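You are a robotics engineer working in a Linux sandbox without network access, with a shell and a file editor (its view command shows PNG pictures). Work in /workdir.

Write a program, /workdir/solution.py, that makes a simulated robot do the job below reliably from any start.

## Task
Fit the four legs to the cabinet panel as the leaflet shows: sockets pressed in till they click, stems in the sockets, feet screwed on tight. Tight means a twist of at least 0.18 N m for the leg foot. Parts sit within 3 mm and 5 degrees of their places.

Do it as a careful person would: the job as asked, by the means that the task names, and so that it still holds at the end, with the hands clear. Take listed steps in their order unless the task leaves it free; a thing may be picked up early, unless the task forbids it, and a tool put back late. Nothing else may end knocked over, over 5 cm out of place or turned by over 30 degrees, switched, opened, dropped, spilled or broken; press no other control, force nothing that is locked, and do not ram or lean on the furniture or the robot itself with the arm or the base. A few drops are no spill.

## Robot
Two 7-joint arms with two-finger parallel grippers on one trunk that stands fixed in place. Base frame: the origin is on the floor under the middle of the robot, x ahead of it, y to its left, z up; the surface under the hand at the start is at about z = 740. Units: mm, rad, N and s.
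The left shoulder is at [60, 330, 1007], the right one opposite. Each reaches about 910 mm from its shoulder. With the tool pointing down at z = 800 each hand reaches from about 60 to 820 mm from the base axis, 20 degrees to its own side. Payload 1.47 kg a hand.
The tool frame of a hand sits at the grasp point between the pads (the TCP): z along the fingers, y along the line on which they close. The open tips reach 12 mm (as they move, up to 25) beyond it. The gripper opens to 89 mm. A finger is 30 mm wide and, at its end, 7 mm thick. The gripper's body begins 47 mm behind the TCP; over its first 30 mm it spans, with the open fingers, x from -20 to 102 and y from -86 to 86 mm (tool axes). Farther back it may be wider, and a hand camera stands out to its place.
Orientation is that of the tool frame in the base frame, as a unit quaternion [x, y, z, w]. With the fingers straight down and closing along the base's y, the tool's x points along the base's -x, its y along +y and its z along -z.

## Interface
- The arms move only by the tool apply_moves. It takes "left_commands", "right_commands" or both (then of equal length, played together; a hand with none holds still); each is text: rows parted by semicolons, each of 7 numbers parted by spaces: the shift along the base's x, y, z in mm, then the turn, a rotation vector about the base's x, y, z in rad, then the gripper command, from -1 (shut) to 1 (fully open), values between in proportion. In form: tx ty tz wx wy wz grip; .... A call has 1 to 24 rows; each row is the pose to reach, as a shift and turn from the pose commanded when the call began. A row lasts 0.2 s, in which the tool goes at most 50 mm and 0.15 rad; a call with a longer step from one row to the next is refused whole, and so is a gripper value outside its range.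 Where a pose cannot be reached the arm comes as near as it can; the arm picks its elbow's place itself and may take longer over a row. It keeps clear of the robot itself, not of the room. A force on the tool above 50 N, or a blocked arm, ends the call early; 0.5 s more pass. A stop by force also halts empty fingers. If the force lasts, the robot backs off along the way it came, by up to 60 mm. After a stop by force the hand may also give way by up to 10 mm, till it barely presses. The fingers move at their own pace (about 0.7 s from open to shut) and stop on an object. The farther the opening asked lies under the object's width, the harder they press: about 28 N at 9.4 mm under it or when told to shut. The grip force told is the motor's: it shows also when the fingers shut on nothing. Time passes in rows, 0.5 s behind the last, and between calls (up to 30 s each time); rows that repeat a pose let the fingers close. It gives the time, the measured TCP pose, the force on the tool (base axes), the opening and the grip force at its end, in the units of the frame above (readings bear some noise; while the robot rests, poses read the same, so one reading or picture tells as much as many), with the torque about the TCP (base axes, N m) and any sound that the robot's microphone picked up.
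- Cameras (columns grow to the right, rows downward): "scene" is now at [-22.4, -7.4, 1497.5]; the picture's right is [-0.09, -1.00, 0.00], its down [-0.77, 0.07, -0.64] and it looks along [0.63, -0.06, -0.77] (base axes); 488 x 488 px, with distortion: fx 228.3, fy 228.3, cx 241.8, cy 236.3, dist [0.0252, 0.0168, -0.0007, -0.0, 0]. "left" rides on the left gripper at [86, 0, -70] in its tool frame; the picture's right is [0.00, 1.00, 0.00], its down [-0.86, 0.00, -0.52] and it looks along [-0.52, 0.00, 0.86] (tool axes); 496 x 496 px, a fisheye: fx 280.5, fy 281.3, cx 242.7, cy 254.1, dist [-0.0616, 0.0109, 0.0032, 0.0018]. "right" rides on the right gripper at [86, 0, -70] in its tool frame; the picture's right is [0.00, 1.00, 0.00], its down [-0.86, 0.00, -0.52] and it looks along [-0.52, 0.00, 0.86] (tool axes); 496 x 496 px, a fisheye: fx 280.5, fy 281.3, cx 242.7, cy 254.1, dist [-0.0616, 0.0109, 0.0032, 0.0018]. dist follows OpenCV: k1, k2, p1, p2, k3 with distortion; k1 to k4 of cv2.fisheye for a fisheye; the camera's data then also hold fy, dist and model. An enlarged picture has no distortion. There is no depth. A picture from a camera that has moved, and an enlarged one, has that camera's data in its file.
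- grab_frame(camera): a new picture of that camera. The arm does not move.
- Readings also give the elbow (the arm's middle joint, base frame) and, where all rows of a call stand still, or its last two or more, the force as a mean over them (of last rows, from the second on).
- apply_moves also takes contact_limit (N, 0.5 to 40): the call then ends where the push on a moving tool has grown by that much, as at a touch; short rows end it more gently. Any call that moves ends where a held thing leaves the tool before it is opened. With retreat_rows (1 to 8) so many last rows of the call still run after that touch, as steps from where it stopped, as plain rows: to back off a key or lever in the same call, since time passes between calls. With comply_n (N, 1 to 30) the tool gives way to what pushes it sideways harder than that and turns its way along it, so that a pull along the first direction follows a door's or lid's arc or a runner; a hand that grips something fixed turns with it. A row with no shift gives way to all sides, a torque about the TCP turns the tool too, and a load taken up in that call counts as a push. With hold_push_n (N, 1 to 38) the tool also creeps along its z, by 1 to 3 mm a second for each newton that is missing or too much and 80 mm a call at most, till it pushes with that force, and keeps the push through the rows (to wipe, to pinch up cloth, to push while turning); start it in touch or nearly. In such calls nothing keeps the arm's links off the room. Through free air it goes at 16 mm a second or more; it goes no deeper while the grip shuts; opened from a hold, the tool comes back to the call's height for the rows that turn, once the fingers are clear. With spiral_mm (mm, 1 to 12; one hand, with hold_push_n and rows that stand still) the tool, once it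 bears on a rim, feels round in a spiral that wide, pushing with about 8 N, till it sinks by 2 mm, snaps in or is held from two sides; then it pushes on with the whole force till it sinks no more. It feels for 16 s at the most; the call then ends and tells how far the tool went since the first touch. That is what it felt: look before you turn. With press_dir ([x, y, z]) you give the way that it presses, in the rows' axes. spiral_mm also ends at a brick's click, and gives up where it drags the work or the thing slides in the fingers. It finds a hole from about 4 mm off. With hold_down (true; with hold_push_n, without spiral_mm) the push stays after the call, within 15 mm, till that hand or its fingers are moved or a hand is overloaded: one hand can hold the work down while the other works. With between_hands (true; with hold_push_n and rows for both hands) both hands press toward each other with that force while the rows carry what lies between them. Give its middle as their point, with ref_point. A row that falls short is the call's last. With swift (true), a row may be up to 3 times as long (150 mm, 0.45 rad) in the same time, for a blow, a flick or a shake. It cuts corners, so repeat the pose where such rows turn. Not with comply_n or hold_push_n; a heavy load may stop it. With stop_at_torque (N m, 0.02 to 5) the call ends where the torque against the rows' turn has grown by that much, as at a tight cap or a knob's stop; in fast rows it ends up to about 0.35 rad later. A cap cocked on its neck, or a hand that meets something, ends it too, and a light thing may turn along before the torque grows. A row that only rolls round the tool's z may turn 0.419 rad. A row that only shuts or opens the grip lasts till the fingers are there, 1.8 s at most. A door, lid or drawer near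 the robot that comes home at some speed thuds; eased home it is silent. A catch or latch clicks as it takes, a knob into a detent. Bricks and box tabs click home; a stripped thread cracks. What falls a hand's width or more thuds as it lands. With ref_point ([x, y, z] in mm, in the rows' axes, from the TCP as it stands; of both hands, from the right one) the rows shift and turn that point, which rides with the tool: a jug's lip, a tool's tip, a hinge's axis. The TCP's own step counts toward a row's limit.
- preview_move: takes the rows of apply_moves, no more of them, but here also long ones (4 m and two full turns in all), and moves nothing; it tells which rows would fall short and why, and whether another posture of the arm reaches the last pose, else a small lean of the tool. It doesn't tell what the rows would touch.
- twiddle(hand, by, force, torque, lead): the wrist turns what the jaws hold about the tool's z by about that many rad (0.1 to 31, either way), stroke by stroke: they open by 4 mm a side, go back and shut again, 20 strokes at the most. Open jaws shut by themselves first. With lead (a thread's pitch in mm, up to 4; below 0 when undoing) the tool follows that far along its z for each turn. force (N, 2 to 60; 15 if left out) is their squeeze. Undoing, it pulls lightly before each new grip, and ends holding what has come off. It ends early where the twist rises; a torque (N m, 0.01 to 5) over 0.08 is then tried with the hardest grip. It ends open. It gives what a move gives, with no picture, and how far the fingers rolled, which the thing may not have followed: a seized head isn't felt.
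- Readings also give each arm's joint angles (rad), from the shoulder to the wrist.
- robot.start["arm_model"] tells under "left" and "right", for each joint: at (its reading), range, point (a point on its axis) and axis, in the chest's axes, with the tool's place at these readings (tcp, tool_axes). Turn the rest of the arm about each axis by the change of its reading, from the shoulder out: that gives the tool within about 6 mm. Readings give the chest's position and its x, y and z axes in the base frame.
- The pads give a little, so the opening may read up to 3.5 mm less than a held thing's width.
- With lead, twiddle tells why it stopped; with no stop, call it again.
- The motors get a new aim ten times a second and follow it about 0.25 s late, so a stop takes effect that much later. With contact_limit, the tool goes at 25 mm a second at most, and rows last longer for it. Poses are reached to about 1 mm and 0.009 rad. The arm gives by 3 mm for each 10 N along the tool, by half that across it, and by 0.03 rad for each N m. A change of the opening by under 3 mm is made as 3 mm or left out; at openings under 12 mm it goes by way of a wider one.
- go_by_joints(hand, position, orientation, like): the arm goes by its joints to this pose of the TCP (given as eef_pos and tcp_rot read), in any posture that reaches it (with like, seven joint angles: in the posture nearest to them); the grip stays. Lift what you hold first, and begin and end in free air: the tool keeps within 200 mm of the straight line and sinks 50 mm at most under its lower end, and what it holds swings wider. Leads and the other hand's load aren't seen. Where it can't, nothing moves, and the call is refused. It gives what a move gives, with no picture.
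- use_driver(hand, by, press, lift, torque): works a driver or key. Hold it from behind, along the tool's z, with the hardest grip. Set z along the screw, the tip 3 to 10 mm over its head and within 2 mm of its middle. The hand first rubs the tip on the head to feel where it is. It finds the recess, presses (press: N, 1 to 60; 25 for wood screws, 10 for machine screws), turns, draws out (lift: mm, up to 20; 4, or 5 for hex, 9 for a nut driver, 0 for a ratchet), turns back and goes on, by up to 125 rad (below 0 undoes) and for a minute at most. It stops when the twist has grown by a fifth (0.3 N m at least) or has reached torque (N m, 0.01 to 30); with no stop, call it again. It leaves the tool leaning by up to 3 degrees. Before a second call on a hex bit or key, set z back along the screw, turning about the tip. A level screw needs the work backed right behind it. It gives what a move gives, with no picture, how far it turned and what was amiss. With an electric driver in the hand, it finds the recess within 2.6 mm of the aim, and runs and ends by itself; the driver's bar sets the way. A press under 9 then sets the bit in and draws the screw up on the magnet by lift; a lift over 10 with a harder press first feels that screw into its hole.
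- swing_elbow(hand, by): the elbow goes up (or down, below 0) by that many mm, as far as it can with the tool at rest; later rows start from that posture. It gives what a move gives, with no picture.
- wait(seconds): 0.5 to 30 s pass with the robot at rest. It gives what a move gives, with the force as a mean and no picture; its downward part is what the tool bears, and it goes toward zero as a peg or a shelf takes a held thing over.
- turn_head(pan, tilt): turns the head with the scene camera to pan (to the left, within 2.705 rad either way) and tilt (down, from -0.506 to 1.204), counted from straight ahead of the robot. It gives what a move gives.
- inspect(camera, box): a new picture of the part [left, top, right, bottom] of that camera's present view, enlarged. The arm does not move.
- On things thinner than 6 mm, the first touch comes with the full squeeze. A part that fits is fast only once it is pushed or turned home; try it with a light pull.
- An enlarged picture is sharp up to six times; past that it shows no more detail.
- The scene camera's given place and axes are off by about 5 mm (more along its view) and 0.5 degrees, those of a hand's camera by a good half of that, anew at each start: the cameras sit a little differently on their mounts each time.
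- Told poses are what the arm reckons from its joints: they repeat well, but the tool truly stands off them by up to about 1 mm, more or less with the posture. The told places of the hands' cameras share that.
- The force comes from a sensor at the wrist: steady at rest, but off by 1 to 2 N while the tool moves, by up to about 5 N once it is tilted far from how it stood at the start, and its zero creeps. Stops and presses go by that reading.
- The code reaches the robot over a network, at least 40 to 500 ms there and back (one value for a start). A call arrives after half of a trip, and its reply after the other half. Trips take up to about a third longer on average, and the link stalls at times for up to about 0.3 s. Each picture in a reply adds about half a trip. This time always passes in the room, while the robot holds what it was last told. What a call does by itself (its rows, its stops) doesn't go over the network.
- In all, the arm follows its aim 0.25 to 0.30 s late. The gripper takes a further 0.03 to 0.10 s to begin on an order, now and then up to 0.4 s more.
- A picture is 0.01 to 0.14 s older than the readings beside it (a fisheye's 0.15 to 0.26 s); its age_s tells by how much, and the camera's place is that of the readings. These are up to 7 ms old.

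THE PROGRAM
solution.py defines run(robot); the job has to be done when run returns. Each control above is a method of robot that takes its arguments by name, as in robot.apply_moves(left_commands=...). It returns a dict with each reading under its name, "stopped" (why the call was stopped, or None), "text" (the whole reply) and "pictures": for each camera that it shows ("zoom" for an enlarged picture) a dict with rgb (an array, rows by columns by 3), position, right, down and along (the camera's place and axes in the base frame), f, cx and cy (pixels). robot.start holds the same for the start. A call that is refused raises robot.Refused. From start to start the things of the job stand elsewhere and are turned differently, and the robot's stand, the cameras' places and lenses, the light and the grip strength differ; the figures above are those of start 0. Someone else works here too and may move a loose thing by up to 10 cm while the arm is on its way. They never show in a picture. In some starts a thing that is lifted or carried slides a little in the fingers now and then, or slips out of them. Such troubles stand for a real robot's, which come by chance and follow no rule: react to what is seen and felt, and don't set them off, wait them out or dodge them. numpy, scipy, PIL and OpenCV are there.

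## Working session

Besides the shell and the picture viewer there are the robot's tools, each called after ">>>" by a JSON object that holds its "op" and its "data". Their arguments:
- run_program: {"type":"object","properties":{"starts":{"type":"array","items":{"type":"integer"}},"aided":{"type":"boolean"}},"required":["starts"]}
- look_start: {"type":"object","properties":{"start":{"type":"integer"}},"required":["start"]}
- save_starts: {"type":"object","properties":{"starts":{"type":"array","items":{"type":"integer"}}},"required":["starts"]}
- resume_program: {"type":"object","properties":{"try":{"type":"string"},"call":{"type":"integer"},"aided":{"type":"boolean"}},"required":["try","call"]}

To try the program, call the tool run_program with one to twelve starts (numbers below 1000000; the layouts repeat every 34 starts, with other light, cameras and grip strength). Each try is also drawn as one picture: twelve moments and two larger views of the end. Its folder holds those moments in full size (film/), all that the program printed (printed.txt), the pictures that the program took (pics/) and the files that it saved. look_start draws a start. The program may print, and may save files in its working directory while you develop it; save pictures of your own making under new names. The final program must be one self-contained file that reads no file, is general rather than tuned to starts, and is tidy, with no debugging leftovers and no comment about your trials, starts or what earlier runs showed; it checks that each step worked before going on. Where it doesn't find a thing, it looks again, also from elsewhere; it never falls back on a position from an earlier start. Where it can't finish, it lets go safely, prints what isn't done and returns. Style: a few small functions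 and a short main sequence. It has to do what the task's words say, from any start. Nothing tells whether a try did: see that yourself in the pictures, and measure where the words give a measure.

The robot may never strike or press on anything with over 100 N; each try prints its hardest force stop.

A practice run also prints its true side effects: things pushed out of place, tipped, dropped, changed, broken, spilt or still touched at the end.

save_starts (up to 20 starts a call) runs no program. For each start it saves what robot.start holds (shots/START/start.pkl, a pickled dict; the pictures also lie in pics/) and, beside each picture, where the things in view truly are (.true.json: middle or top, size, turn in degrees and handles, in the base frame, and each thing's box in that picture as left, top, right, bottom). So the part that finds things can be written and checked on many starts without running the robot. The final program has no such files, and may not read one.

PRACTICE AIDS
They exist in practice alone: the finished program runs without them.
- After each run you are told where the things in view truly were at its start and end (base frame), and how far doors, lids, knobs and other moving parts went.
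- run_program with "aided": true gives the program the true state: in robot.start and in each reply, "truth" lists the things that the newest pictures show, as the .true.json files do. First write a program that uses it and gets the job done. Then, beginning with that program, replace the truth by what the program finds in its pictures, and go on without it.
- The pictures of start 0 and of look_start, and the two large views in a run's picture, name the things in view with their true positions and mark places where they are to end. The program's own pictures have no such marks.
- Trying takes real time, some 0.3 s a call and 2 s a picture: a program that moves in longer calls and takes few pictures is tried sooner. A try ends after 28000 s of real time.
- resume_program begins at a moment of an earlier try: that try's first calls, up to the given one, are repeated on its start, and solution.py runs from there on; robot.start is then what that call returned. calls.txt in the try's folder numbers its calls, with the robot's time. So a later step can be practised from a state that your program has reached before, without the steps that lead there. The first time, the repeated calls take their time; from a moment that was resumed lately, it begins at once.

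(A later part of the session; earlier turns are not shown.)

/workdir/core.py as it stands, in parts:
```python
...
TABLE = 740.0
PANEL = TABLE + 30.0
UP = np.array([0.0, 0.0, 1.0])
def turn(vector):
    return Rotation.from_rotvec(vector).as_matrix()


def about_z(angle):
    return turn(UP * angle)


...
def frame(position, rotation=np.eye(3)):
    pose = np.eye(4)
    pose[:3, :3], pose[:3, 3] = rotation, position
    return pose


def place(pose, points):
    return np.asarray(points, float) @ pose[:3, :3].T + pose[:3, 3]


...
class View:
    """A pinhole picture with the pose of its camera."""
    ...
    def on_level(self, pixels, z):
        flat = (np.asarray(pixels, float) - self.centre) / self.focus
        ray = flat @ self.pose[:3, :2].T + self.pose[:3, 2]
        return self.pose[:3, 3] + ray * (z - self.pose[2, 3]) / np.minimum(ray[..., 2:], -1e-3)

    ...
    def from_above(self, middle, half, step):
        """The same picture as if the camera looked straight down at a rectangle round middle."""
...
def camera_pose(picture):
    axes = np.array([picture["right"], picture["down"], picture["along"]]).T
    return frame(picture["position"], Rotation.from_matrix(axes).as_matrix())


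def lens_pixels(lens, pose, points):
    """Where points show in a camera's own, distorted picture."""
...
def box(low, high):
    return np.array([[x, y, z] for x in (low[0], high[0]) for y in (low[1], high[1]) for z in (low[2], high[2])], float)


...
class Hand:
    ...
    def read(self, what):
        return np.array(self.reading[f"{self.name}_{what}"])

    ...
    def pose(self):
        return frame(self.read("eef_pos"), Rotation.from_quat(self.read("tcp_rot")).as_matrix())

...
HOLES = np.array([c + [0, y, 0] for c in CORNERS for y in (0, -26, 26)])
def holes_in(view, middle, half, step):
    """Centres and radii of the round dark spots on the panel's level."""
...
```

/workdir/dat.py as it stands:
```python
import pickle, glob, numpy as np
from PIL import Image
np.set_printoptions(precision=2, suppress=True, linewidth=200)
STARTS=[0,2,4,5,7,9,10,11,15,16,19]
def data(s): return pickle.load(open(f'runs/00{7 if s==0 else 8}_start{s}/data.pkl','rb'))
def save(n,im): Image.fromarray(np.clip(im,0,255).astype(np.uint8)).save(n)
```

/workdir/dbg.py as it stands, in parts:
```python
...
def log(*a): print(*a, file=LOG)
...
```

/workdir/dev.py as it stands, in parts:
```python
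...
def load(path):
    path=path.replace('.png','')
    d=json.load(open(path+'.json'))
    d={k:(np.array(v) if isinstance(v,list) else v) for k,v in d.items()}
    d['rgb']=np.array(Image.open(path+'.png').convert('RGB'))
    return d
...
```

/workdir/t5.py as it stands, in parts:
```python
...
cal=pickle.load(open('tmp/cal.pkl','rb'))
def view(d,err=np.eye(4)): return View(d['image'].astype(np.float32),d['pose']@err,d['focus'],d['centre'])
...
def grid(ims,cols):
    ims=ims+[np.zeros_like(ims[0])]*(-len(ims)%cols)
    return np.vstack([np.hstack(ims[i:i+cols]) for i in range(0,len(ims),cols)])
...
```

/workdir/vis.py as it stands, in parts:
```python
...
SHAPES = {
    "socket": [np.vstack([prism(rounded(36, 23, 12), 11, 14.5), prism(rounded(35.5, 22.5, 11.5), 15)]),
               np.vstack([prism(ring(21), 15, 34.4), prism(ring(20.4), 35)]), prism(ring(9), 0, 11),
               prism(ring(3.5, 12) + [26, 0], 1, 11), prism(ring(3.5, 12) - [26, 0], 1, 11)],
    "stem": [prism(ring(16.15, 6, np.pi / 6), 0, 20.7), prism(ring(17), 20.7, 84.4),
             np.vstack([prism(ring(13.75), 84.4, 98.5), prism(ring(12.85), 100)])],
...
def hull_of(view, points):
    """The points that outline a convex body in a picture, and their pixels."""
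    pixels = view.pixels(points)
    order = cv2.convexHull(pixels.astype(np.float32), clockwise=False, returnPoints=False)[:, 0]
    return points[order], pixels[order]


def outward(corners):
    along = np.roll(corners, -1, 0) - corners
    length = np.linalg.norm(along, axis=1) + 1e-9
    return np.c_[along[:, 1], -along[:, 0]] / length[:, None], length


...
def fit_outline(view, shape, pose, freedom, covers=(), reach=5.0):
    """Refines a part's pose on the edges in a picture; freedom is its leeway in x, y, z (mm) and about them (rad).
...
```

```bash
cd /workdir && cat runs/015_start0/log.txt | cut -c1-190 | sed 's/\[5[0-9.]*, [0-9.]*, 8[27]5.0\]//g'
```

```text
 r t 217.7 (76) [539.7, 90.6, 895.2] ypr [38.6  0.5  0.1] q7 -2.876 F [0.6, -0.1, 0.1] M [0.01, 0.09, -0.01] gap 51.4 27.5 stop None []
roll r t 221.1 (83) [540.4, 90.0, 892.9] ypr [130.2   0.5  -0.3] q7 1.518 F [-0.4, -1.3, 3.9] M [-0.18, 0.13, 0.01] gap 51.4 27.7 stop None []
[('leg stem', , -153.0), ('leg foot', [540.0, 90.0, 876.0], -143.0)]
more r t 222.0 (86) [540.0, 90.2, 892.8] ypr [128.5   0.3  -0.3] q7 1.548 F [0.2, -0.6, 3.7] M [-0.08, 0.07, 0.05] gap 51.4 28.1 stop None []
more r t 222.8 (87) [540.0, 90.3, 892.8] ypr [126.9   0.4  -0.2] q7 1.574 F [0.1, -1.0, 3.5] M [-0.22, 0.09, 0.08] gap 51.4 28.1 stop None []
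[('leg stem', , -153.0), ('leg foot', [540.0, 90.0, 876.0], -146.0)]
more r t 223.7 (89) [540.0, 90.5, 892.8] ypr [125.    0.4  -0.3] q7 1.606 F [0.4, -0.5, 3.6] M [-0.07, 0.1, 0.1] gap 51.4 27.6 stop None []
[('leg stem', , -153.0), ('leg foot', , -148.0)]
more r t 224.7 (91) [540.0, 90.5, 892.7] ypr [123.5   0.5  -0.2] q7 1.627 F [0.2, -0.3, 3.5] M [-0.08, 0.13, 0.12] gap 51.4 27.5 stop None []
[('leg stem', , -153.0), ('leg foot', , -150.0)]
more r t 225.6 (93) [540.0, 90.5, 892.7] ypr [121.8   0.5  -0.1] q7 1.656 F [0.1, -0.9, 3.7] M [-0.01, 0.12, 0.13] gap 51.4 28.1 stop None []
[('leg stem', , -153.0), ('leg foot', , -151.0)]
more r t 226.5 (95) [540.0, 90.5, 892.7] ypr [120.3   0.5  -0.1] q7 1.681 F [0.0, -0.9, 3.6] M [-0.01, 0.1, 0.15] gap 51.4 28.3 stop None []
[('leg stem', , -153.0), ('leg foot', , -153.0)]
more r t 227.4 (97) [540.0, 90.5, 892.7] ypr [118.4   0.5  -0.1] q7 1.712 F [0.2, -1.1, 3.6] M [0.0, 0.12, 0.18] gap 51.4 28.3 stop None []
[('leg stem', , -153.0), ('leg foot', , -155.0)]
more r t 228.4 (99) [540.0, 90.5, 892.7] ypr [116.9   0.5  -0.1] q7 1.737 F [0.3, -1.2, 3.8] M [0.0, 0.13, 0.2] gap 51.4 27.8 stop None []
[('leg stem', , -153.0), ('leg foot', , -156.0)]
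more r t 229.3 (102) [540.0, 90.5, 892.7] ypr [115.1   0.5  -0.1] q7 1.765 F [0.3, -1.0, 3.5] M [-0.01, 0.12, 0.21] gap 51.4 28.6 stop None []
[('leg stem', , -153.0), ('leg foot', , -158.0)]
more r t 230.3 (104) [540.0, 90.5, 892.6] ypr [113.4   0.5  -0.1] q7 1.792 F [0.4, -1.3, 3.4] M [0.02, 0.13, 0.23] gap 51.4 27.2 stop None []
[('leg stem', , -153.0), ('leg foot', , -160.0)]
more r t 231.2 (106) [540.0, 90.5, 892.6] ypr [111.5   0.5  -0.1] q7 1.824 F [0.2, -1.2, 3.6] M [0.01, 0.09, 0.27] gap 51.4 27.7 stop None []
[('leg stem', , -153.0), ('leg foot', , -162.0)]
more r t 232.1 (109) [540.0, 90.5, 892.6] ypr [110.2   0.5  -0.1] q7 1.845 F [0.2, -1.2, 3.5] M [0.01, 0.09, 0.28] gap 51.4 27.5 stop None []
[('leg stem', , -153.0), ('leg foot', , -163.0)]
more r t 233.0 (112) [540.0, 90.4, 892.6] ypr [108.4   0.5  -0.1] q7 1.874 F [0.4, -1.3, 3.5] M [0.0, 0.11, 0.31] gap 51.4 28.0 stop None []
[('leg stem', , -153.0), ('leg foot', , -165.0)]
more r t 234.0 (115) [540.0, 90.4, 892.6] ypr [106.7   0.5  -0.1] q7 1.902 F [0.4, -1.3, 3.5] M [-0.01, 0.11, 0.32] gap 51.4 27.6 stop None []
[('leg stem', , -153.0), ('leg foot', , -167.0)]
more r t 234.9 (117) [540.0, 90.4, 892.6] ypr [105.    0.5   0.1] q7 1.93 F [0.4, -1.3, 3.3] M [0.03, 0.12, 0.32] gap 51.4 28.4 stop None []
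[('leg stem', , -153.0), ('leg foot', , -168.0)]
more r t 235.8 (119) [540.0, 90.4, 892.6] ypr [103.2   0.5   0.1] q7 1.958 F [0.4, -1.0, 3.5] M [0.0, 0.15, 0.32] gap 51.4 27.8 stop None []
[('leg stem', , -153.0), ('leg foot', , -170.0)]
more r t 236.8 (121) [540.0, 90.4, 892.5] ypr [101.6   0.5   0.1] q7 1.984 F [0.3, -0.8, 3.4] M [-0.01, 0.15, 0.33] gap 51.4 28.3 stop None []
[('leg stem', , -153.0), ('leg foot', , -172.0)]
more r t 237.7 (123) [540.0, 90.4, 892.5] ypr [101.    0.5   0.1] q7 1.995 F [0.8, -1.5, 3.3] M [0.01, 0.16, 0.96] gap 51.4 27.9 stop None []
[('leg stem', , -153.0), ('leg foot', , -172.0)]
less r t 238.6 (125) [540.0, 90.4, 892.5] ypr [101.2   0.5   0.1] q7 1.99 F [0.3, -0.8, 3.5] M [-0.02, 0.15, 0.28] gap 51.4 27.5 stop None []
[('leg stem', , -153.0), ('leg foot', , -172.0)]
less r t 239.5 (127) [540.1, 90.4, 892.5] ypr [102.3   0.4   0. ] q7 1.972 F [0.3, -0.7, 3.4] M [0.02, 0.12, -0.01] gap 51.4 28.1 stop None []
[('leg stem', , -152.0), ('leg foot', , -171.0)]
less r t 240.4 (130) [540.0, 90.4, 892.3] ypr [104.    0.5   0.1] q7 1.946 F [0.5, -0.4, 3.5] M [-0.02, 0.13, -0.02] gap 51.4 27.6 stop None []
[('leg stem', , -150.0), ('leg foot', , -169.0)]
less r t 241.4 (132) [539.9, 90.4, 892.3] ypr [105.9   0.5   0.1] q7 1.915 F [0.1, -1.1, 3.7] M [-0.02, 0.13, -0.04] gap 51.4 28.6 stop None []
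[('leg stem', , -149.0), ('leg foot', , -167.0)]
less r t 242.3 (134) [539.8, 90.3, 892.3] ypr [107.5   0.6  -0. ] q7 1.888 F [-0.1, -1.5, 3.8] M [0.01, 0.12, -0.04] gap 51.4 27.8 stop None []
[('leg stem', , -147.0), ('leg foot', , -166.0)]
less r t 243.2 (137) [539.8, 90.2, 892.3] ypr [108.6   0.6  -0. ] q7 1.869 F [-0.2, -0.6, 3.6] M [-0.04, 0.1, -0.33] gap 51.4 28.0 stop None []
[('leg stem', , -147.0), ('leg foot', , -165.0)]
less r t 244.2 (139) [539.8, 90.2, 892.4] ypr [110.4   0.6   0.1] q7 1.84 F [-0.1, -0.6, 3.6] M [-0.02, 0.12, -0.34] gap 51.4 28.1 stop None []
[('leg stem', , -147.0), ('leg foot', , -163.0)]
less r t 245.1 (142) [539.8, 90.2, 892.4] ypr [112.3   0.5   0.1] q7 1.81 F [-0.2, -0.6, 3.7] M [-0.03, 0.1, -0.35] gap 51.4 28.2 stop None []
[('leg stem', , -147.0), ('leg foot', , -161.0)]
less r t 246.2 (145) [539.8, 90.2, 892.4] ypr [113.8   0.6   0.1] q7 1.785 F [0.0, -0.8, 3.5] M [-0.01, 0.13, -0.33] gap 51.4 28.0 stop None []
[('leg stem', , -147.0), ('leg foot', , -159.0)]
less r t 247.1 (147) [539.8, 90.2, 892.4] ypr [115.7   0.6   0.1] q7 1.754 F [-0.1, -0.8, 3.6] M [0.0, 0.12, -0.32] gap 51.4 27.9 stop None []
[('leg stem', , -147.0), ('leg foot', , -158.0)]
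less r t 248.0 (149) [539.8, 90.2, 892.4] ypr [117.5   0.5   0. ] q7 1.728 F [-0.4, -0.6, 3.7] M [0.01, 0.1, -0.29] gap 51.4 28.0 stop None []
[('leg stem', , -147.0), ('leg foot', , -156.0)]
less r t 248.9 (151) [539.8, 90.2, 892.4] ypr [119.2   0.6   0.1] q7 1.698 F [-0.4, -0.7, 3.5] M [0.02, 0.1, -0.27] gap 51.4 27.8 stop None []
[('leg stem', , -147.0), ('leg foot', , -154.0)]
slow r t 250.9 (155) [539.7, 90.2, 892.4] ypr [108.1   0.4   0.2] q7 1.88 F [1.0, -0.1, 0.6] M [0.03, 0.07, -0.02] gap 51.4 27.8 stop stopped in row 5 (right hand): the torque grew by the am
[('leg stem', , -153.0), ('leg foot', , -165.0)]
 r t 252.6 (159) [539.7, 90.2, 892.4] ypr [108.3   0.6   0.1] q7 1.876 F [0.5, -0.2, 0.1] M [0.02, 0.09, -0.01] gap 51.4 27.6 stop None []
open r t 253.8 (160) [539.7, 90.2, 892.4] ypr [108.3   0.6   0.1] q7 1.876 F [0.7, -0.2, 0.1] M [0.02, 0.1, -0.01] gap 80.1 0.0 stop None []
[('leg stem', , -152.0), ('leg foot', , -165.0)]
```

```bash
cd /workdir && cat lay.py | head -30; cat > t7.py <<'E'
exec(open('t5.py').read().split("if __name__")[0])
import json
for s in range(20):
    T=json.load(open(glob.glob(f'shots/{s}/pics/*scene*.true.json')[0]))
    T=T if isinstance(T,list) else T.get('things',T)
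    print(s,[(t['name'][:9],t['centre'],t['yaw'],t.get('size'),t.get('tilt')) for t in T if not t['name'].startswith('leg')])
d=data(0); print([x['image'].shape for x in d['scene']],[x['focus'] for x in d['scene']])
ims=[]
for s in (4,9,15):
    d=data(s)
    ims+=[cv2.resize(x['image'],(520,520),interpolation=cv2.INTER_AREA) for x in d['scene'][:0:-1]]
save('tmp/a.png',grid(ims,3))
E
python3 t7.py
```

```text
import json,glob,pickle
import numpy as np
for s in range(20):
    th={}
    for c in ('scene','left','right'):
        for t in json.load(open(f'shots/{s}/pics/000_{c}.true.json'))['things']:
            th[(t['name'],tuple(t['centre']))]=t
    d=pickle.load(open(f'shots/{s}/start.pkl','rb'))
    print(s, 'L',d['left_eef_pos'],'R',d['right_eef_pos'],'chest',d['chest position'], d['head pan, tilt'], d['pictures']['scene']['position'])
    for n in sorted(set(k[0] for k in th)):
        print('   ',n,[ (int(k[1][0]),int(k[1][1]),int(k[1][2])) for k,t in th.items() if k[0]==n], set((tuple(t['size']),t['tilt']) for k,t in th.items() if k[0]==n))
0 []
1 []
2 []
3 []
4 []
5 []
6 []
7 []
8 []
9 []
10 []
11 []
12 []
13 []
14 []
15 []
16 []
17 []
18 []
19 []
[(488, 488, 3), (488, 488, 3), (488, 488, 3), (488, 488, 3)] [803.4, 726.7, 865.6, 731.3]
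```

View /workdir/tmp/a.png

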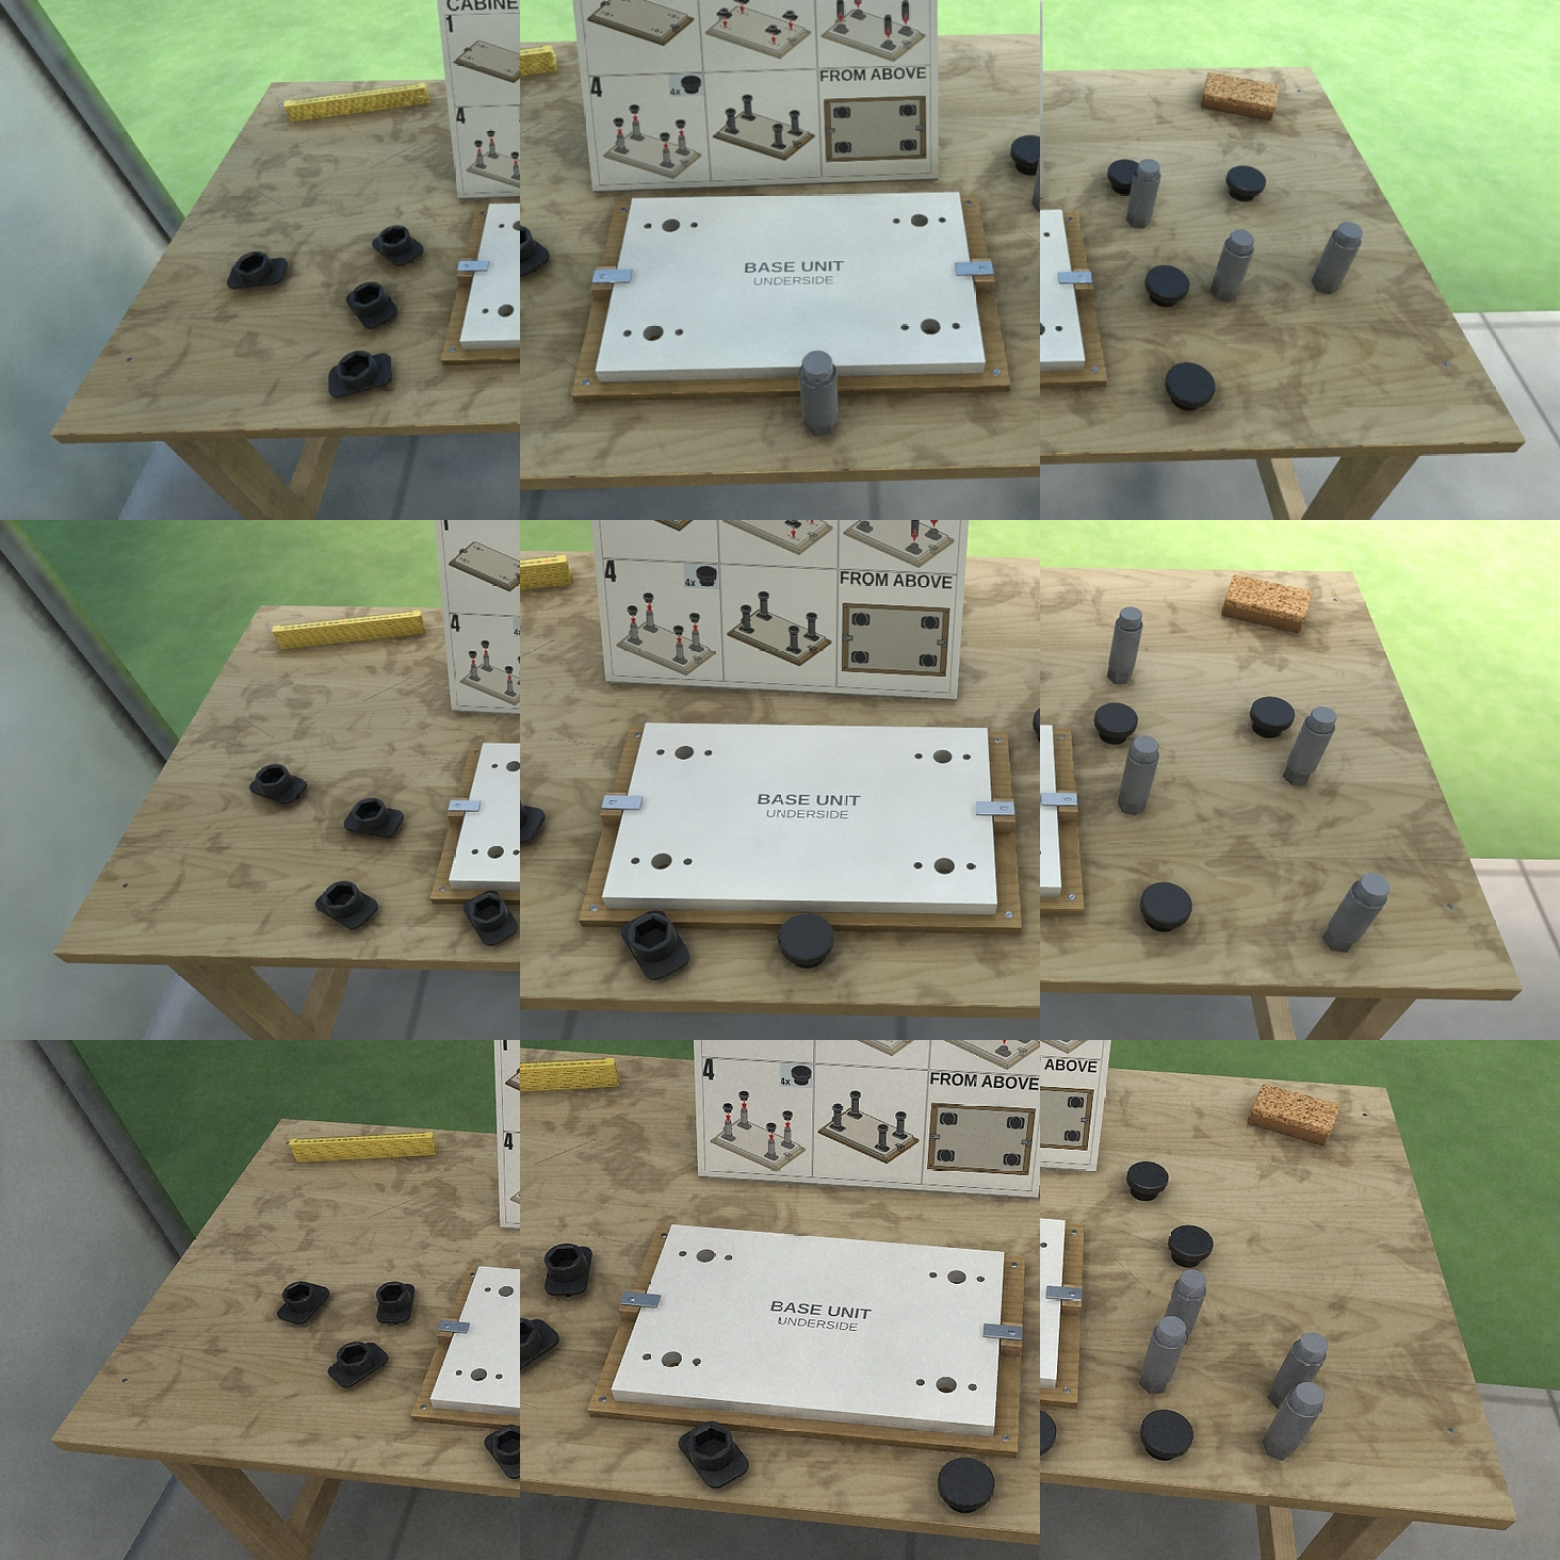

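```bash
cd /workdir && cat > t7.py <<'E'
exec(open('t5.py').read().split("if __name__")[0])
import json
for s in STARTS:
    d=data(s); C=d['C']
    L=[t for t in d['truth'] if 'leaflet' in t['name']]
    print(s,C[:2],[(t['centre'],t['yaw'],t['size'],t['tilt'],t['foot_top_z']) for t in L],[(t['name'][4:],t['centre'][:2]) for t in d['truth'] if t['name'].startswith('leg') and t['centre'][0]>760])
for s in STARTS:
    d=data(s); C=d['C']; out={}
    for x in d['scene'][1:]:
        v=view(x); im=cv2.GaussianBlur(v.image,(0,0),1)+4; t=np.log(im[...,2]/im[...,0]); l=im.mean(2)
        P=v.on_level(v.grid(),TABLE)-C; wood=(abs(P[...,0]-50)<230)&(abs(P[...,1])<600)&(abs(P[...,1])>260)
        Q=v.on_level(v.grid(),PANEL)-C; white=(abs(Q[...,0])<110)&(abs(Q[...,1])<170)
        t0,l0=np.median(t[wood]),np.median(l[wood])
        parts=np.zeros(l.shape,np.uint8)
        for th in d['truth']:
            k=th['name'][4:]
            if k in SHAPES:
                m=np.zeros(l.shape,np.uint8)
                for b in SHAPES[k]: cv2.fillConvexPoly(m,hull_of(v,place(frame([*th['centre'][:2],TABLE],about_z(np.radians(th['yaw']))),b))[1].astype(np.int32),1)
                parts|=cv2.dilate(m,np.ones((21,21)))
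                m=cv2.erode(m,np.ones((15,15)))>0
                if m.sum()>20: out.setdefault(k,[]).append(np.c_[t[m]-t0,l[m]/l0])
        out.setdefault('wood',[]).append(np.c_[t-t0,l/l0][(wood&(parts==0))] if 0 else np.c_[(t-t0)[wood&(parts==0)],(l/l0)[wood&(parts==0)]])
        w=white&(parts==0)
        if w.sum(): out.setdefault('white',[]).append(np.c_[t[w]-t0,l[w]/l0])
    print(s,' '.join(f"{k[:3]} t{np.percentile(np.vstack(a)[:,0],[3,97])} l{np.percentile(np.vstack(a)[:,1],[3,97])}" for k,a in sorted(out.items())))
E
python3 t7.py
```

```text
0 [602.75 -47.11] [] [('stem', [767.0, -230.0])]
2 [608.41 -42.34] [] []
4 [620.66  50.79] [] [('foot', [810.0, -239.0]), ('foot', [792.0, -401.0])]
5 [609.46 153.09] [] [('stem', [782.0, -329.0])]
7 [627.14 -56.38] [] [('stem', [810.0, -295.0]), ('foot', [781.0, -392.0])]
9 [616.81 105.77] [] [('stem', [858.0, -185.0]), ('foot', [767.0, -361.0])]
10 [614.18 239.11] [] [('stem', [823.0, -19.0]), ('stem', [774.0, -209.0])]
11 [619.16   5.25] [] [('stem', [895.0, -390.0])]
15 [625.37 157.85] [] [('foot', [832.0, -142.0])]
16 [621.96 -50.28] [] [('stem', [857.0, -300.0]), ('stem', [798.0, -319.0]), ('foot', [771.0, -448.0])]
19 [621.7  260.48] [] [('stem', [835.0, 25.0]), ('stem', [826.0, -107.0])]
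0 foo t[0.06 0.52] l[0.42 0.86] soc t[0.2  0.47] l[0.1  0.48] ste t[0.22 0.42] l[0.57 1.  ] whi t[0.24 0.32] l[1.25 1.8 ] woo t[-0.09  0.07] l[0.84 1.21]
2 foo t[0.41 0.5 ] l[0.4  0.44] soc t[0.21 0.5 ] l[0.11 0.43] ste t[0.23 0.41] l[0.64 1.13] whi t[0.23 0.3 ] l[1.23 1.96] woo t[-0.08  0.06] l[0.84 1.16]
4 foo t[0.1  0.56] l[0.21 0.54] soc t[0.2  0.51] l[0.11 0.44] ste t[0.2  0.38] l[0.5  1.04] whi t[0.24 0.31] l[1.24 1.82] woo t[-0.08  0.08] l[0.86 1.25]
5 foo t[0.4 0.5] l[0.41 0.44] soc t[0.21 0.44] l[0.09 0.41] ste t[0.27 0.42] l[0.57 1.  ] whi t[0.28 0.33] l[1.12 1.68] woo t[-0.07  0.07] l[0.83 1.33]
7 foo t[0.   0.47] l[0.18 0.47] soc t[-0.    0.43] l[0.19 0.53] ste t[0.16 0.34] l[0.4  0.75] whi t[0.27 0.34] l[1.09 1.7 ] woo t[-0.07  0.07] l[0.85 1.15]
9 foo t[0.22 0.46] l[0.29 0.54] soc t[0.25 0.44] l[0.09 0.44] ste t[0.24 0.42] l[0.53 1.03] whi t[0.27 0.31] l[1.09 1.69] woo t[-0.07  0.06] l[0.85 1.27]
10 foo t[0.21 0.47] l[0.37 0.47] soc t[0.03 0.42] l[0.1  0.89] ste t[0.19 0.43] l[0.54 0.96] whi t[0.3  0.33] l[1.26 1.76] woo t[-0.08  0.07] l[0.84 1.17]
11 foo t[0.35 0.47] l[0.39 0.47] soc t[0.27 0.44] l[0.12 0.42] ste t[0.28 0.41] l[0.6  0.96] whi t[0.29 0.32] l[1.22 1.77] woo t[-0.06  0.04] l[0.85 1.24]
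15 foo t[0.08 0.45] l[0.24 0.48] soc t[0.22 0.44] l[0.2  0.44] ste t[0.22 0.41] l[0.53 0.99] whi t[0.29 0.32] l[1.12 1.77] woo t[-0.07  0.05] l[0.83 1.2 ]
16 foo t[0.15 0.46] l[0.23 0.46] soc t[0.24 0.46] l[0.1  0.41] ste t[0.25 0.38] l[0.46 0.73] whi t[0.28 0.33] l[1.06 1.74] woo t[-0.06  0.05] l[0.86 1.3 ]
19 foo t[0.07 0.48] l[0.28 0.51] soc t[0.21 0.44] l[0.2  0.44] ste t[0.15 0.36] l[0.56 0.91] whi t[0.27 0.31] l[1.18 1.85] woo t[-0.09  0.09] l[0.85 1.16]
```

```bash
cd /workdir && grep -l leaflet shots/*/pics/*.true.json | head -30; python3 - <<'E'
import json,glob
for f in sorted(glob.glob('shots/*/pics/*.true.json')):
    for t in json.load(open(f))['things']:
        if not t['name'].startswith('leg'): print(f,t)
E
cat > t7.py <<'E'
exec(open('t5.py').read().split("if __name__")[0])
ims=[]
for s in range(20):
    d=pickle.load(open(f'shots/{s}/start.pkl','rb'))['pictures']['scene']
    P=np.stack(np.meshgrid(np.arange(1150,350,-4.),np.arange(900,-750,-4.),indexing='ij'),-1); P=np.dstack([P,np.full(P.shape[:2],TABLE)])
    px=lens_pixels(d,camera_pose(d),P.reshape(-1,3)).reshape(*P.shape[:2],2).astype(np.float32)
    im=cv2.remap(d['rgb'],px[...,0],px[...,1],cv2.INTER_LINEAR)
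    for x in (400,800): im[int((1150-x)/4),::4]=(255,0,0)
    cv2.putText(im,str(s),(5,20),0,0.7,(255,255,0),2)
    ims.append(im)
save('tmp/a.png',grid(ims,4))
E
python3 t7.py
```

```text
(no output)
```

View /workdir/tmp/a.png

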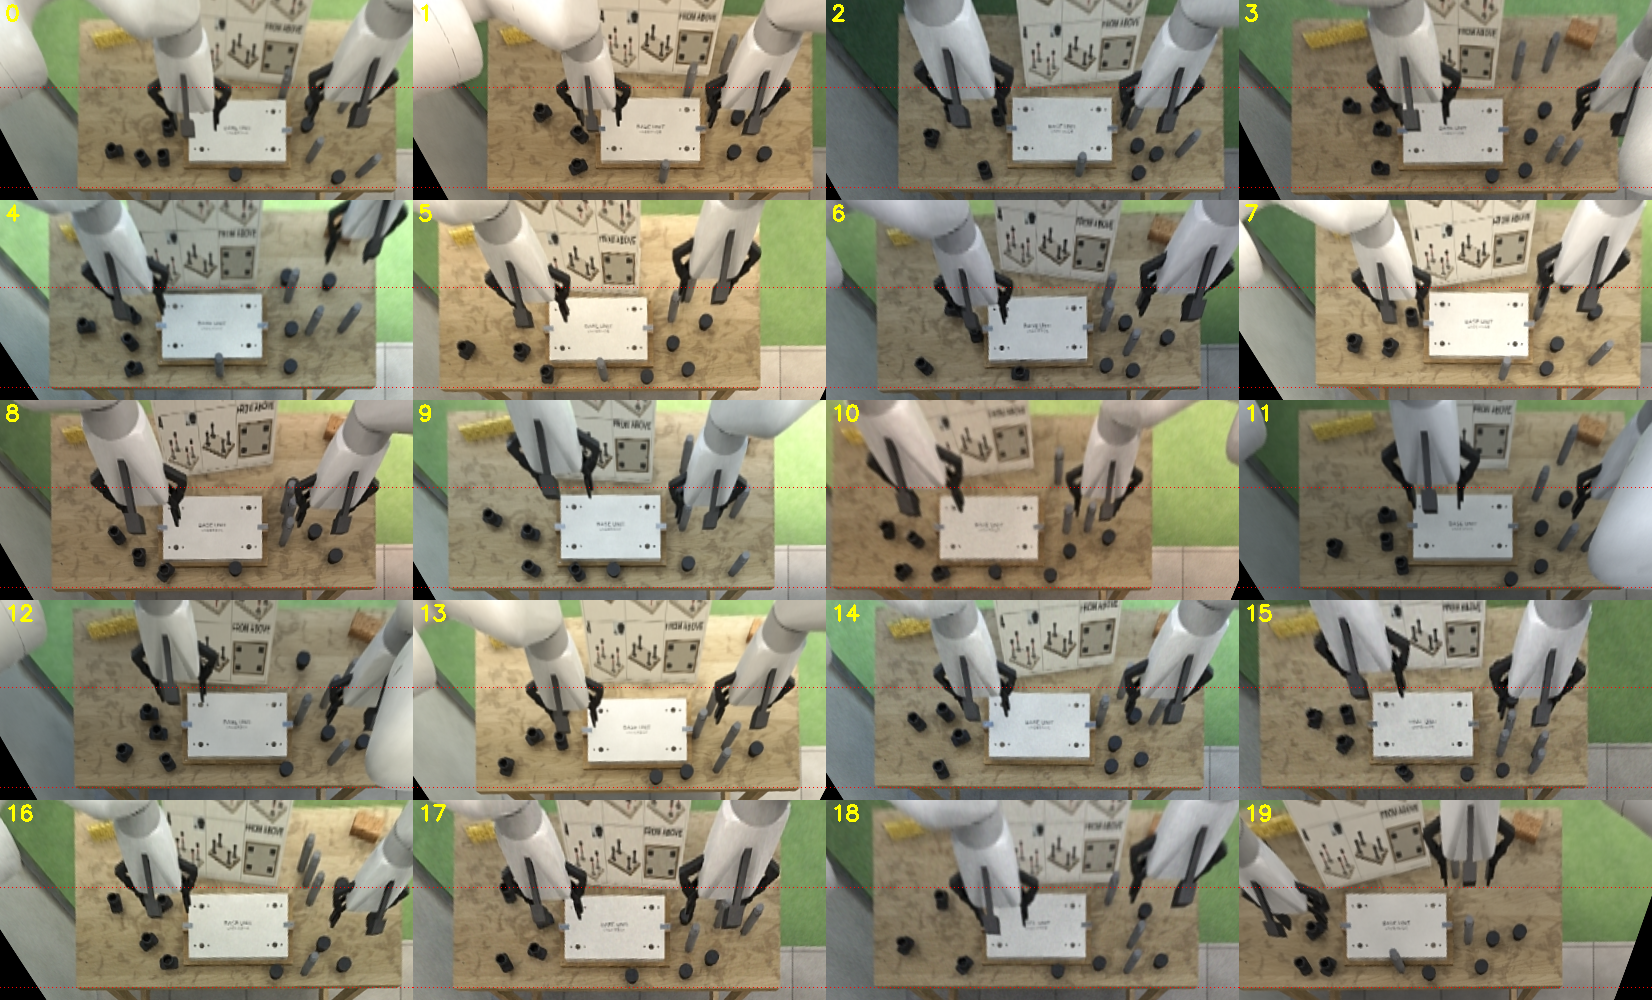

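```bash
cd /workdir && sed -i 's/keep = ((pixels > 4) \& (pixels < view.image.shape\[0\] - 5)).all(1)/keep = ((pixels > 4) \& (pixels < np.array(view.image.shape[1::-1]) - 5)).all(1)/' vis.py && cat > det.py <<'E'

STEP = 1.25
BENCH = box([-215, -625, -30], [440, 625, -30])


def level_at(panel, point):
    """The height of whatever a loose part would stand on there."""
    inside = np.abs(place(np.linalg.inv(panel), point)[:2]) < [120, 190]
    return PANEL if inside.all() else TABLE


def paint(view, bodies, grow=0):
    mask = np.zeros(view.image.shape[:2], np.uint8)
    for body in bodies:
        cv2.fillConvexPoly(mask, np.round(hull_of(view, body)[1] * 16).astype(np.int32), 1, shift=4)
    return cv2.dilate(mask, np.ones((2 * grow + 1,) * 2, np.uint8)) > 0


def mosaic(views, panel):
    """Pictures from one place joined into a plan of the bench, in which wood is grey of level 100."""
    bench = place(panel, BENCH)
    total, weights = 0.0, 1e-6
    for view in views:
        plan = view.from_above(bench.mean(0), np.ptp(bench, axis=0)[:2] / 2 + [30, 60], STEP)
        pixels = view.pixels(plan.on_level(plan.grid(), TABLE))
        weight = np.maximum(np.minimum(pixels, np.array(view.image.shape[1::-1]) - 1 - pixels).min(2), 0)[..., None]
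        colours = plan.image[(weight[..., 0] > 0) & paint(plan, [bench])] + 4
        tint = colours[:, 2] / colours[:, 0]
        wood = np.median(colours[tint < 1.15 * np.percentile(tint, 20)], axis=0)
        total, weights = total + weight * (plan.image + 4) * 100 / wood, weights + weight
    plan.image = np.where(weights > 1e-3, total / weights, 100).astype(np.float32)
    return plan


def disc(diameter):
    return cv2.getStructuringElement(cv2.MORPH_ELLIPSE, (int(diameter / STEP) | 1,) * 2)


def materials(plan):
    """Where a plan shows the parts' plastic, and where wide areas of something else than wood."""
    colour = cv2.GaussianBlur(plan.image, (0, 0), 0.8)
    light = colour.mean(2)
    foreign = ((colour[..., 2] > 1.14 * colour[..., 0]) | (light < 42)).astype(np.uint8)
    wide = cv2.morphologyEx(cv2.morphologyEx(foreign, cv2.MORPH_CLOSE, disc(5)), cv2.MORPH_OPEN, np.ones((75, 75), np.uint8)) > 0
    white = cv2.morphologyEx(light, cv2.MORPH_CLOSE, np.ones((75, 75), np.uint8))
    return (foreign > 0) & (light < np.where(wide, 0.75 * white, 125)), wide


class Part:
    def __init__(self, kind, pose):
        self.kind, self.pose = kind, pose

    @property
    def bodies(self):
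        return [place(self.pose, body) for body in SHAPES[self.kind]]

    @property
    def middle(self):
        return place(self.pose, UP * HEIGHT[self.kind] / 2)

    @property
    def upright(self):
        return self.pose[2, 2] > 0.95


HEIGHT = {"socket": 35, "stem": 100, "foot": 30}
RESTS = [("socket", 0, np.arange(0, 180, 15)), ("stem", 0, [0]), ("foot", 0, [0]),
         ("socket", 180, np.arange(0, 180, 15)), ("stem", 90, np.arange(0, 360, 15)), ("foot", 180, [0])]


def resting(kind, axes, pixel, view, panel):
    """A part with these axes at rest on the bench or the panel, with its middle at a pixel."""
    points = np.vstack(SHAPES[kind]) @ axes.T
    middle = axes[:, 2] * HEIGHT[kind] / 2
    rise = middle[2] - points[:, 2].min()
    level = level_at(panel, view.on_level(pixel, PANEL + rise))
    return Part(kind, frame(view.on_level(pixel, level + rise) - middle, axes))


def best_match(plan, evidence, spot, kind, tip, yaws, panel):
    """The part, tipped and turned so, that covers a spot and most of the evidence round it."""
    half, matches = 70, []
    window = View(np.zeros((2 * half + 1,) * 2), plan.pose, plan.focus, plan.centre - spot + half)
    around = cv2.getRectSubPix(evidence, (4 * half + 1,) * 2, tuple(map(float, spot)))
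    for yaw in yaws:
        axes = about_z(np.radians(yaw)) @ turn([np.radians(tip), 0, 0])
        stencil = paint(window, resting(kind, axes, spot, plan, panel).bodies).astype(np.float32)
        gain = cv2.matchTemplate(around, stencil, cv2.TM_CCORR) * stencil[::-1, ::-1]
        _, most, _, at = cv2.minMaxLoc(gain)
        matches.append((most, resting(kind, axes, spot + at - half, plan, panel)))
    return max(matches, key=lambda match: match[0])


def find_parts(plan, panel, known):
    """Explains the plastic in a plan by loose parts, from the camera outward."""
    plastic = materials(plan)[0] & paint(plan, [place(panel, BENCH)], 30)
    evidence = np.where(plastic, 1, -2).astype(np.float32)
    distance = np.linalg.norm(plan.grid() - plan.centre, axis=2)
    covers, found = [body for part in known for body in part.bodies], []
    evidence[paint(plan, covers, 2)] = 0
    untried = cv2.erode((evidence > 0).astype(np.uint8), disc(17)) > 0
    while untried.any():
        spot = plan.grid()[untried][distance[untried].argmin()]
        untried &= np.linalg.norm(plan.grid() - spot, axis=2) > 15 / STEP
        matches = sorted((best_match(plan, evidence, spot, *rest, panel) for rest in RESTS), key=lambda match: -match[0])
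        scores = []
        for gain, part in matches:
            if gain > max(0.6 * matches[0][0], 300):
                part.pose, _, good = fit_outline(plan, SHAPES[part.kind], part.pose, [10, 10, 0, 0, 0, 0.2], covers, 5)
                scores.append((evidence[paint(plan, part.bodies)].sum() * good.mean() ** 2, good.mean(), part))
        if DEBUG: print(spot, [(p.kind, p.upright, int(g)) for g, p in matches], [(int(a), round(b, 2)) for a, b, p in scores])
        score, share, part = max(scores, key=lambda s: s[0], default=(0, 0, None))
        if score > 250 and share > 0.65:
            part.score = score, share
            found.append(part)
            covers += part.bodies
            evidence[paint(plan, part.bodies)] = 0
            untried &= ~paint(plan, part.bodies, 4)
    return found
E
cat > t8.py <<'E'
exec(open('t5.py').read().split("if __name__")[0]); exec(open('det.py').read())
import time,sys
DEBUG=len(sys.argv)>1
def scene_cal(V,panel,C):
    H=[(v,holes_in(v,C,(160,230),0.8)) for v in V[:1]]
    v,h=H[0]; M=place(panel,HOLES); sh=C-panel[:3,3]
    D=np.linalg.norm(h[:,None,:2]-(M+sh)[None,:,:2],axis=2); ok=D.min(1)<10
    px=v.pixels(np.c_[h[:,:2],np.full(len(h),PANEL)])[ok]; M=M[D.argmin(1)[ok]]
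    def res(p): return np.r_[(View(None,v.pose@frame(p[:3],turn(p[3:])),v.focus,v.centre).on_level(px,PANEL)-M)[:,:2].ravel()/0.5,p[:3]/7,p[3:]/0.01]
    p=least_squares(res,np.zeros(6),x_scale='jac').x
    return v.pose@frame(p[:3],turn(p[3:]))@np.linalg.inv(v.pose)
ims=[]
for s in ([int(a) for a in sys.argv[1:]] or STARTS):
    d=data(s); panel=cal[s,'left','panel']
    V=[view(x) for x in d['scene']]; E=scene_cal(V,panel,d['C'])
    for v in V: v.pose=E@v.pose
    t=time.time(); plan=mosaic(V[1:],panel); t1=time.time(); F=find_parts(plan,panel,[]); t2=time.time()
    T=[x for x in d['truth'] if x['name'].startswith('leg')]
    errs=[]
    for p in F:
        x=min(T,key=lambda x:np.linalg.norm(p.middle-x['centre'])); e=np.linalg.norm(p.middle-x['centre'])
        errs.append(f"{e:.0f}/{p.score[1]:.2f}"+('' if x['name'][4:]==p.kind and p.upright and e<10 else f'!{p.kind}{p.upright}{p.middle}'))
    print(s,len(F),len(T),'%.1f %.1f'%(t1-t,t2-t1),' '.join(errs))
    pl,wide=materials(plan); im=np.clip(plan.image*1.3,0,255); im[pl,0]=255; im[wide,2]=255
    im=im.astype(np.uint8).copy()
    for p in F:
        for b in p.bodies: cv2.polylines(im,[hull_of(plan,b)[1].astype(np.int32)],True,(0,255,0))
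    ims.append(cv2.resize(im,None,fx=.5 if len(sys.argv)==1 else 1,fy=.5 if len(sys.argv)==1 else 1,interpolation=cv2.INTER_AREA)[:280 if len(sys.argv)==1 else 560,:545 if len(sys.argv)==1 else 1090])
save('tmp/a.png',grid(ims,3 if len(sys.argv)==1 else 1))
E
python3 t8.py
```

```text
0 18 12 0.4 15.3 103/0.71!stemFalse[359.23  11.91 757.  ] 99/0.74!stemFalse[359.47 -88.56 757.  ] 177/0.78!stemFalse[358.68 170.63 757.  ] 176/0.68!stemFalse[ 359.78 -195.34  757.  ] 0/0.97 164/0.79!stemFalse[ 360.   -303.68  757.  ] 1/1.00 1/1.00 1/1.00 0/0.87 117/0.69!footTrue[ 348.57 -558.13  755.  ] 1/1.00 2/1.00 2/0.89 2/1.00 1/1.00 15/0.74!stemTrue[ 781.45 -233.04  790.  ] 2/0.96
2 17 12 0.4 19.4 136/0.80!stemFalse[358.45 168.34 757.  ] 115/0.68!stemFalse[356.87 -81.88 757.  ] 132/0.71!stemFalse[ 356.45 -191.17  757.  ] 106/0.78!stemFalse[ 355.84 -298.25  757.  ] 2/0.89 1/1.00 3/1.00 244/0.67!footTrue[348.7  474.22 755.  ] 3/1.00 4/1.00 1/0.94 3/0.88 2/1.00 5/0.95 1/1.00 4/0.97 4/1.00
4 17 12 0.4 28.8 102/0.68!socketFalse[353.3   13.96 757.5 ] 130/0.67!socketFalse[353.65 -58.84 757.5 ] 126/0.69!stemFalse[360.16 104.51 757.  ] 146/0.71!stemFalse[ 361.82 -147.61  757.  ] 174/0.68!stemFalse[359.52 215.68 757.  ] 1/0.97 3/1.00 2/0.96 3/1.00 2/0.97 2/0.92 2/0.91 3/0.92 3/0.95 2/0.98 3/1.00 4/1.00
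5 16 12 0.4 14.2 100/0.75!stemFalse[360.28  81.65 757.  ] 86/0.76!stemFalse[361.19 -87.08 757.  ] 105/0.68!stemFalse[360.05 192.15 757.  ] 2/1.00 103/0.71!stemFalse[359.39 304.45 757.  ] 1/0.88 2/1.00 1/0.85 2/1.00 1/1.00 2/0.95 3/1.00 2/0.98 1/1.00 1/1.00 3/0.94
7 17 12 0.4 20.3 255/0.67!socketFalse[350.97  94.71 757.5 ] 131/0.74!socketFalse[351.72 -45.62 757.5 ] 79/0.75!stemFalse[ 359.6  -130.95  757.  ] 209/0.68!stemFalse[358.2  185.43 757.  ] 119/0.74!stemFalse[ 360.26 -237.65  757.  ] 1/0.90 2/1.00 2/0.98 2/1.00 1/1.00 3/0.96 2/0.91 1/0.86 2/1.00 2/1.00 1/0.89 2/1.00
9 17 12 0.4 22.6 121/0.70!stemFalse[359.71  16.1  757.  ] 164/0.77!stemFalse[360.19 -85.06 757.  ] 100/0.72!stemFalse[359.48 121.48 757.  ] 119/0.78!stemFalse[ 360.65 -188.65  757.  ] 93/0.71!stemFalse[359.12 234.04 757.  ] 1/1.00 2/0.91 2/1.00 3/1.00 1/1.00 1/0.91 1/1.00 2/1.00 2/0.98 3/1.00 1/1.00 3/0.93
10 18 12 0.4 16.2 95/0.82!socketFalse[350.72  55.9  757.5 ] 87/0.74!stemFalse[358.46 -32.44 757.  ] 118/0.71!stemFalse[358.29 147.43 757.  ] 154/0.75!socketFalse[ 350.85 -119.53  757.5 ] 93/0.75!stemFalse[358.41 256.86 757.  ] 1/1.00 1/0.97 1/1.00 92/0.75!stemFalse[358.51 410.85 757.  ] 1/0.91 1/1.00 1/0.87 1/0.88 1/1.00 1/1.00 1/0.81 1/0.91 1/1.00
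11 18 12 0.4 12.0 220/0.68!stemFalse[358.95  53.38 757.  ] 148/0.71!stemFalse[358.95 -49.94 757.  ] 67/0.78!stemFalse[ 359.07 -151.98  757.  ] 141/0.77!stemFalse[359.01 160.89 757.  ] 93/0.77!stemFalse[ 359.02 -259.07  757.  ] 121/0.75!stemFalse[359.03 271.16 757.  ] 1/1.00 1/0.91 0/1.00 1/1.00 0/0.91 1/1.00 1/1.00 1/1.00 0/0.89 1/0.90 0/1.00 1/0.96
15 17 12 0.4 13.6 107/0.68!stemFalse[357.46  61.19 757.  ] 78/0.75!stemFalse[357.33 -42.71 757.  ] 88/0.74!stemFalse[ 357.23 -147.98  757.  ] 102/0.74!stemFalse[357.54 171.92 757.  ] 2/1.00 102/0.71!stemFalse[357.65 282.55 757.  ] 2/1.00 2/1.00 2/0.96 2/1.00 2/1.00 2/1.00 2/1.00 1/1.00 1/1.00 1/1.00 1/1.00
16 18 12 0.3 14.4 238/0.67!socketFalse[352.65  24.33 757.5 ] 173/0.78!socketFalse[352.87 -49.3  757.5 ] 116/0.71!socketFalse[ 353.05 -122.44  757.5 ] 155/0.68!stemFalse[359.94 131.44 757.  ] 83/0.72!stemFalse[ 360.75 -212.79  757.  ] 128/0.78!stemFalse[359.72 238.84 757.  ] 1/0.97 1/1.00 2/1.00 2/1.00 2/1.00 2/1.00 1/1.00 1/0.92 1/0.98 2/0.88 2/1.00 1/0.99
19 17 12 0.3 16.2 122/0.74!socketFalse[353.19  42.44 757.5 ] 117/0.71!socketFalse[353.67 -28.91 757.5 ] 87/0.74!socketFalse[352.57 123.25 757.5 ] 112/0.67!socketFalse[ 353.94 -102.01  757.5 ] 112/0.68!stemFalse[359.77 217.85 757.  ] 2/0.97 2/1.00 1/1.00 3/1.00 2/1.00 4/1.00 1/1.00 2/1.00 2/1.00 3/0.86 3/1.00 2/1.00<string>:110: RuntimeWarning: Mean of empty slice.
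numpy/_core/_methods.py:144: RuntimeWarning: invalid value encountered in scalar divide
  ret = ret.dtype.type(ret / rcount)
```

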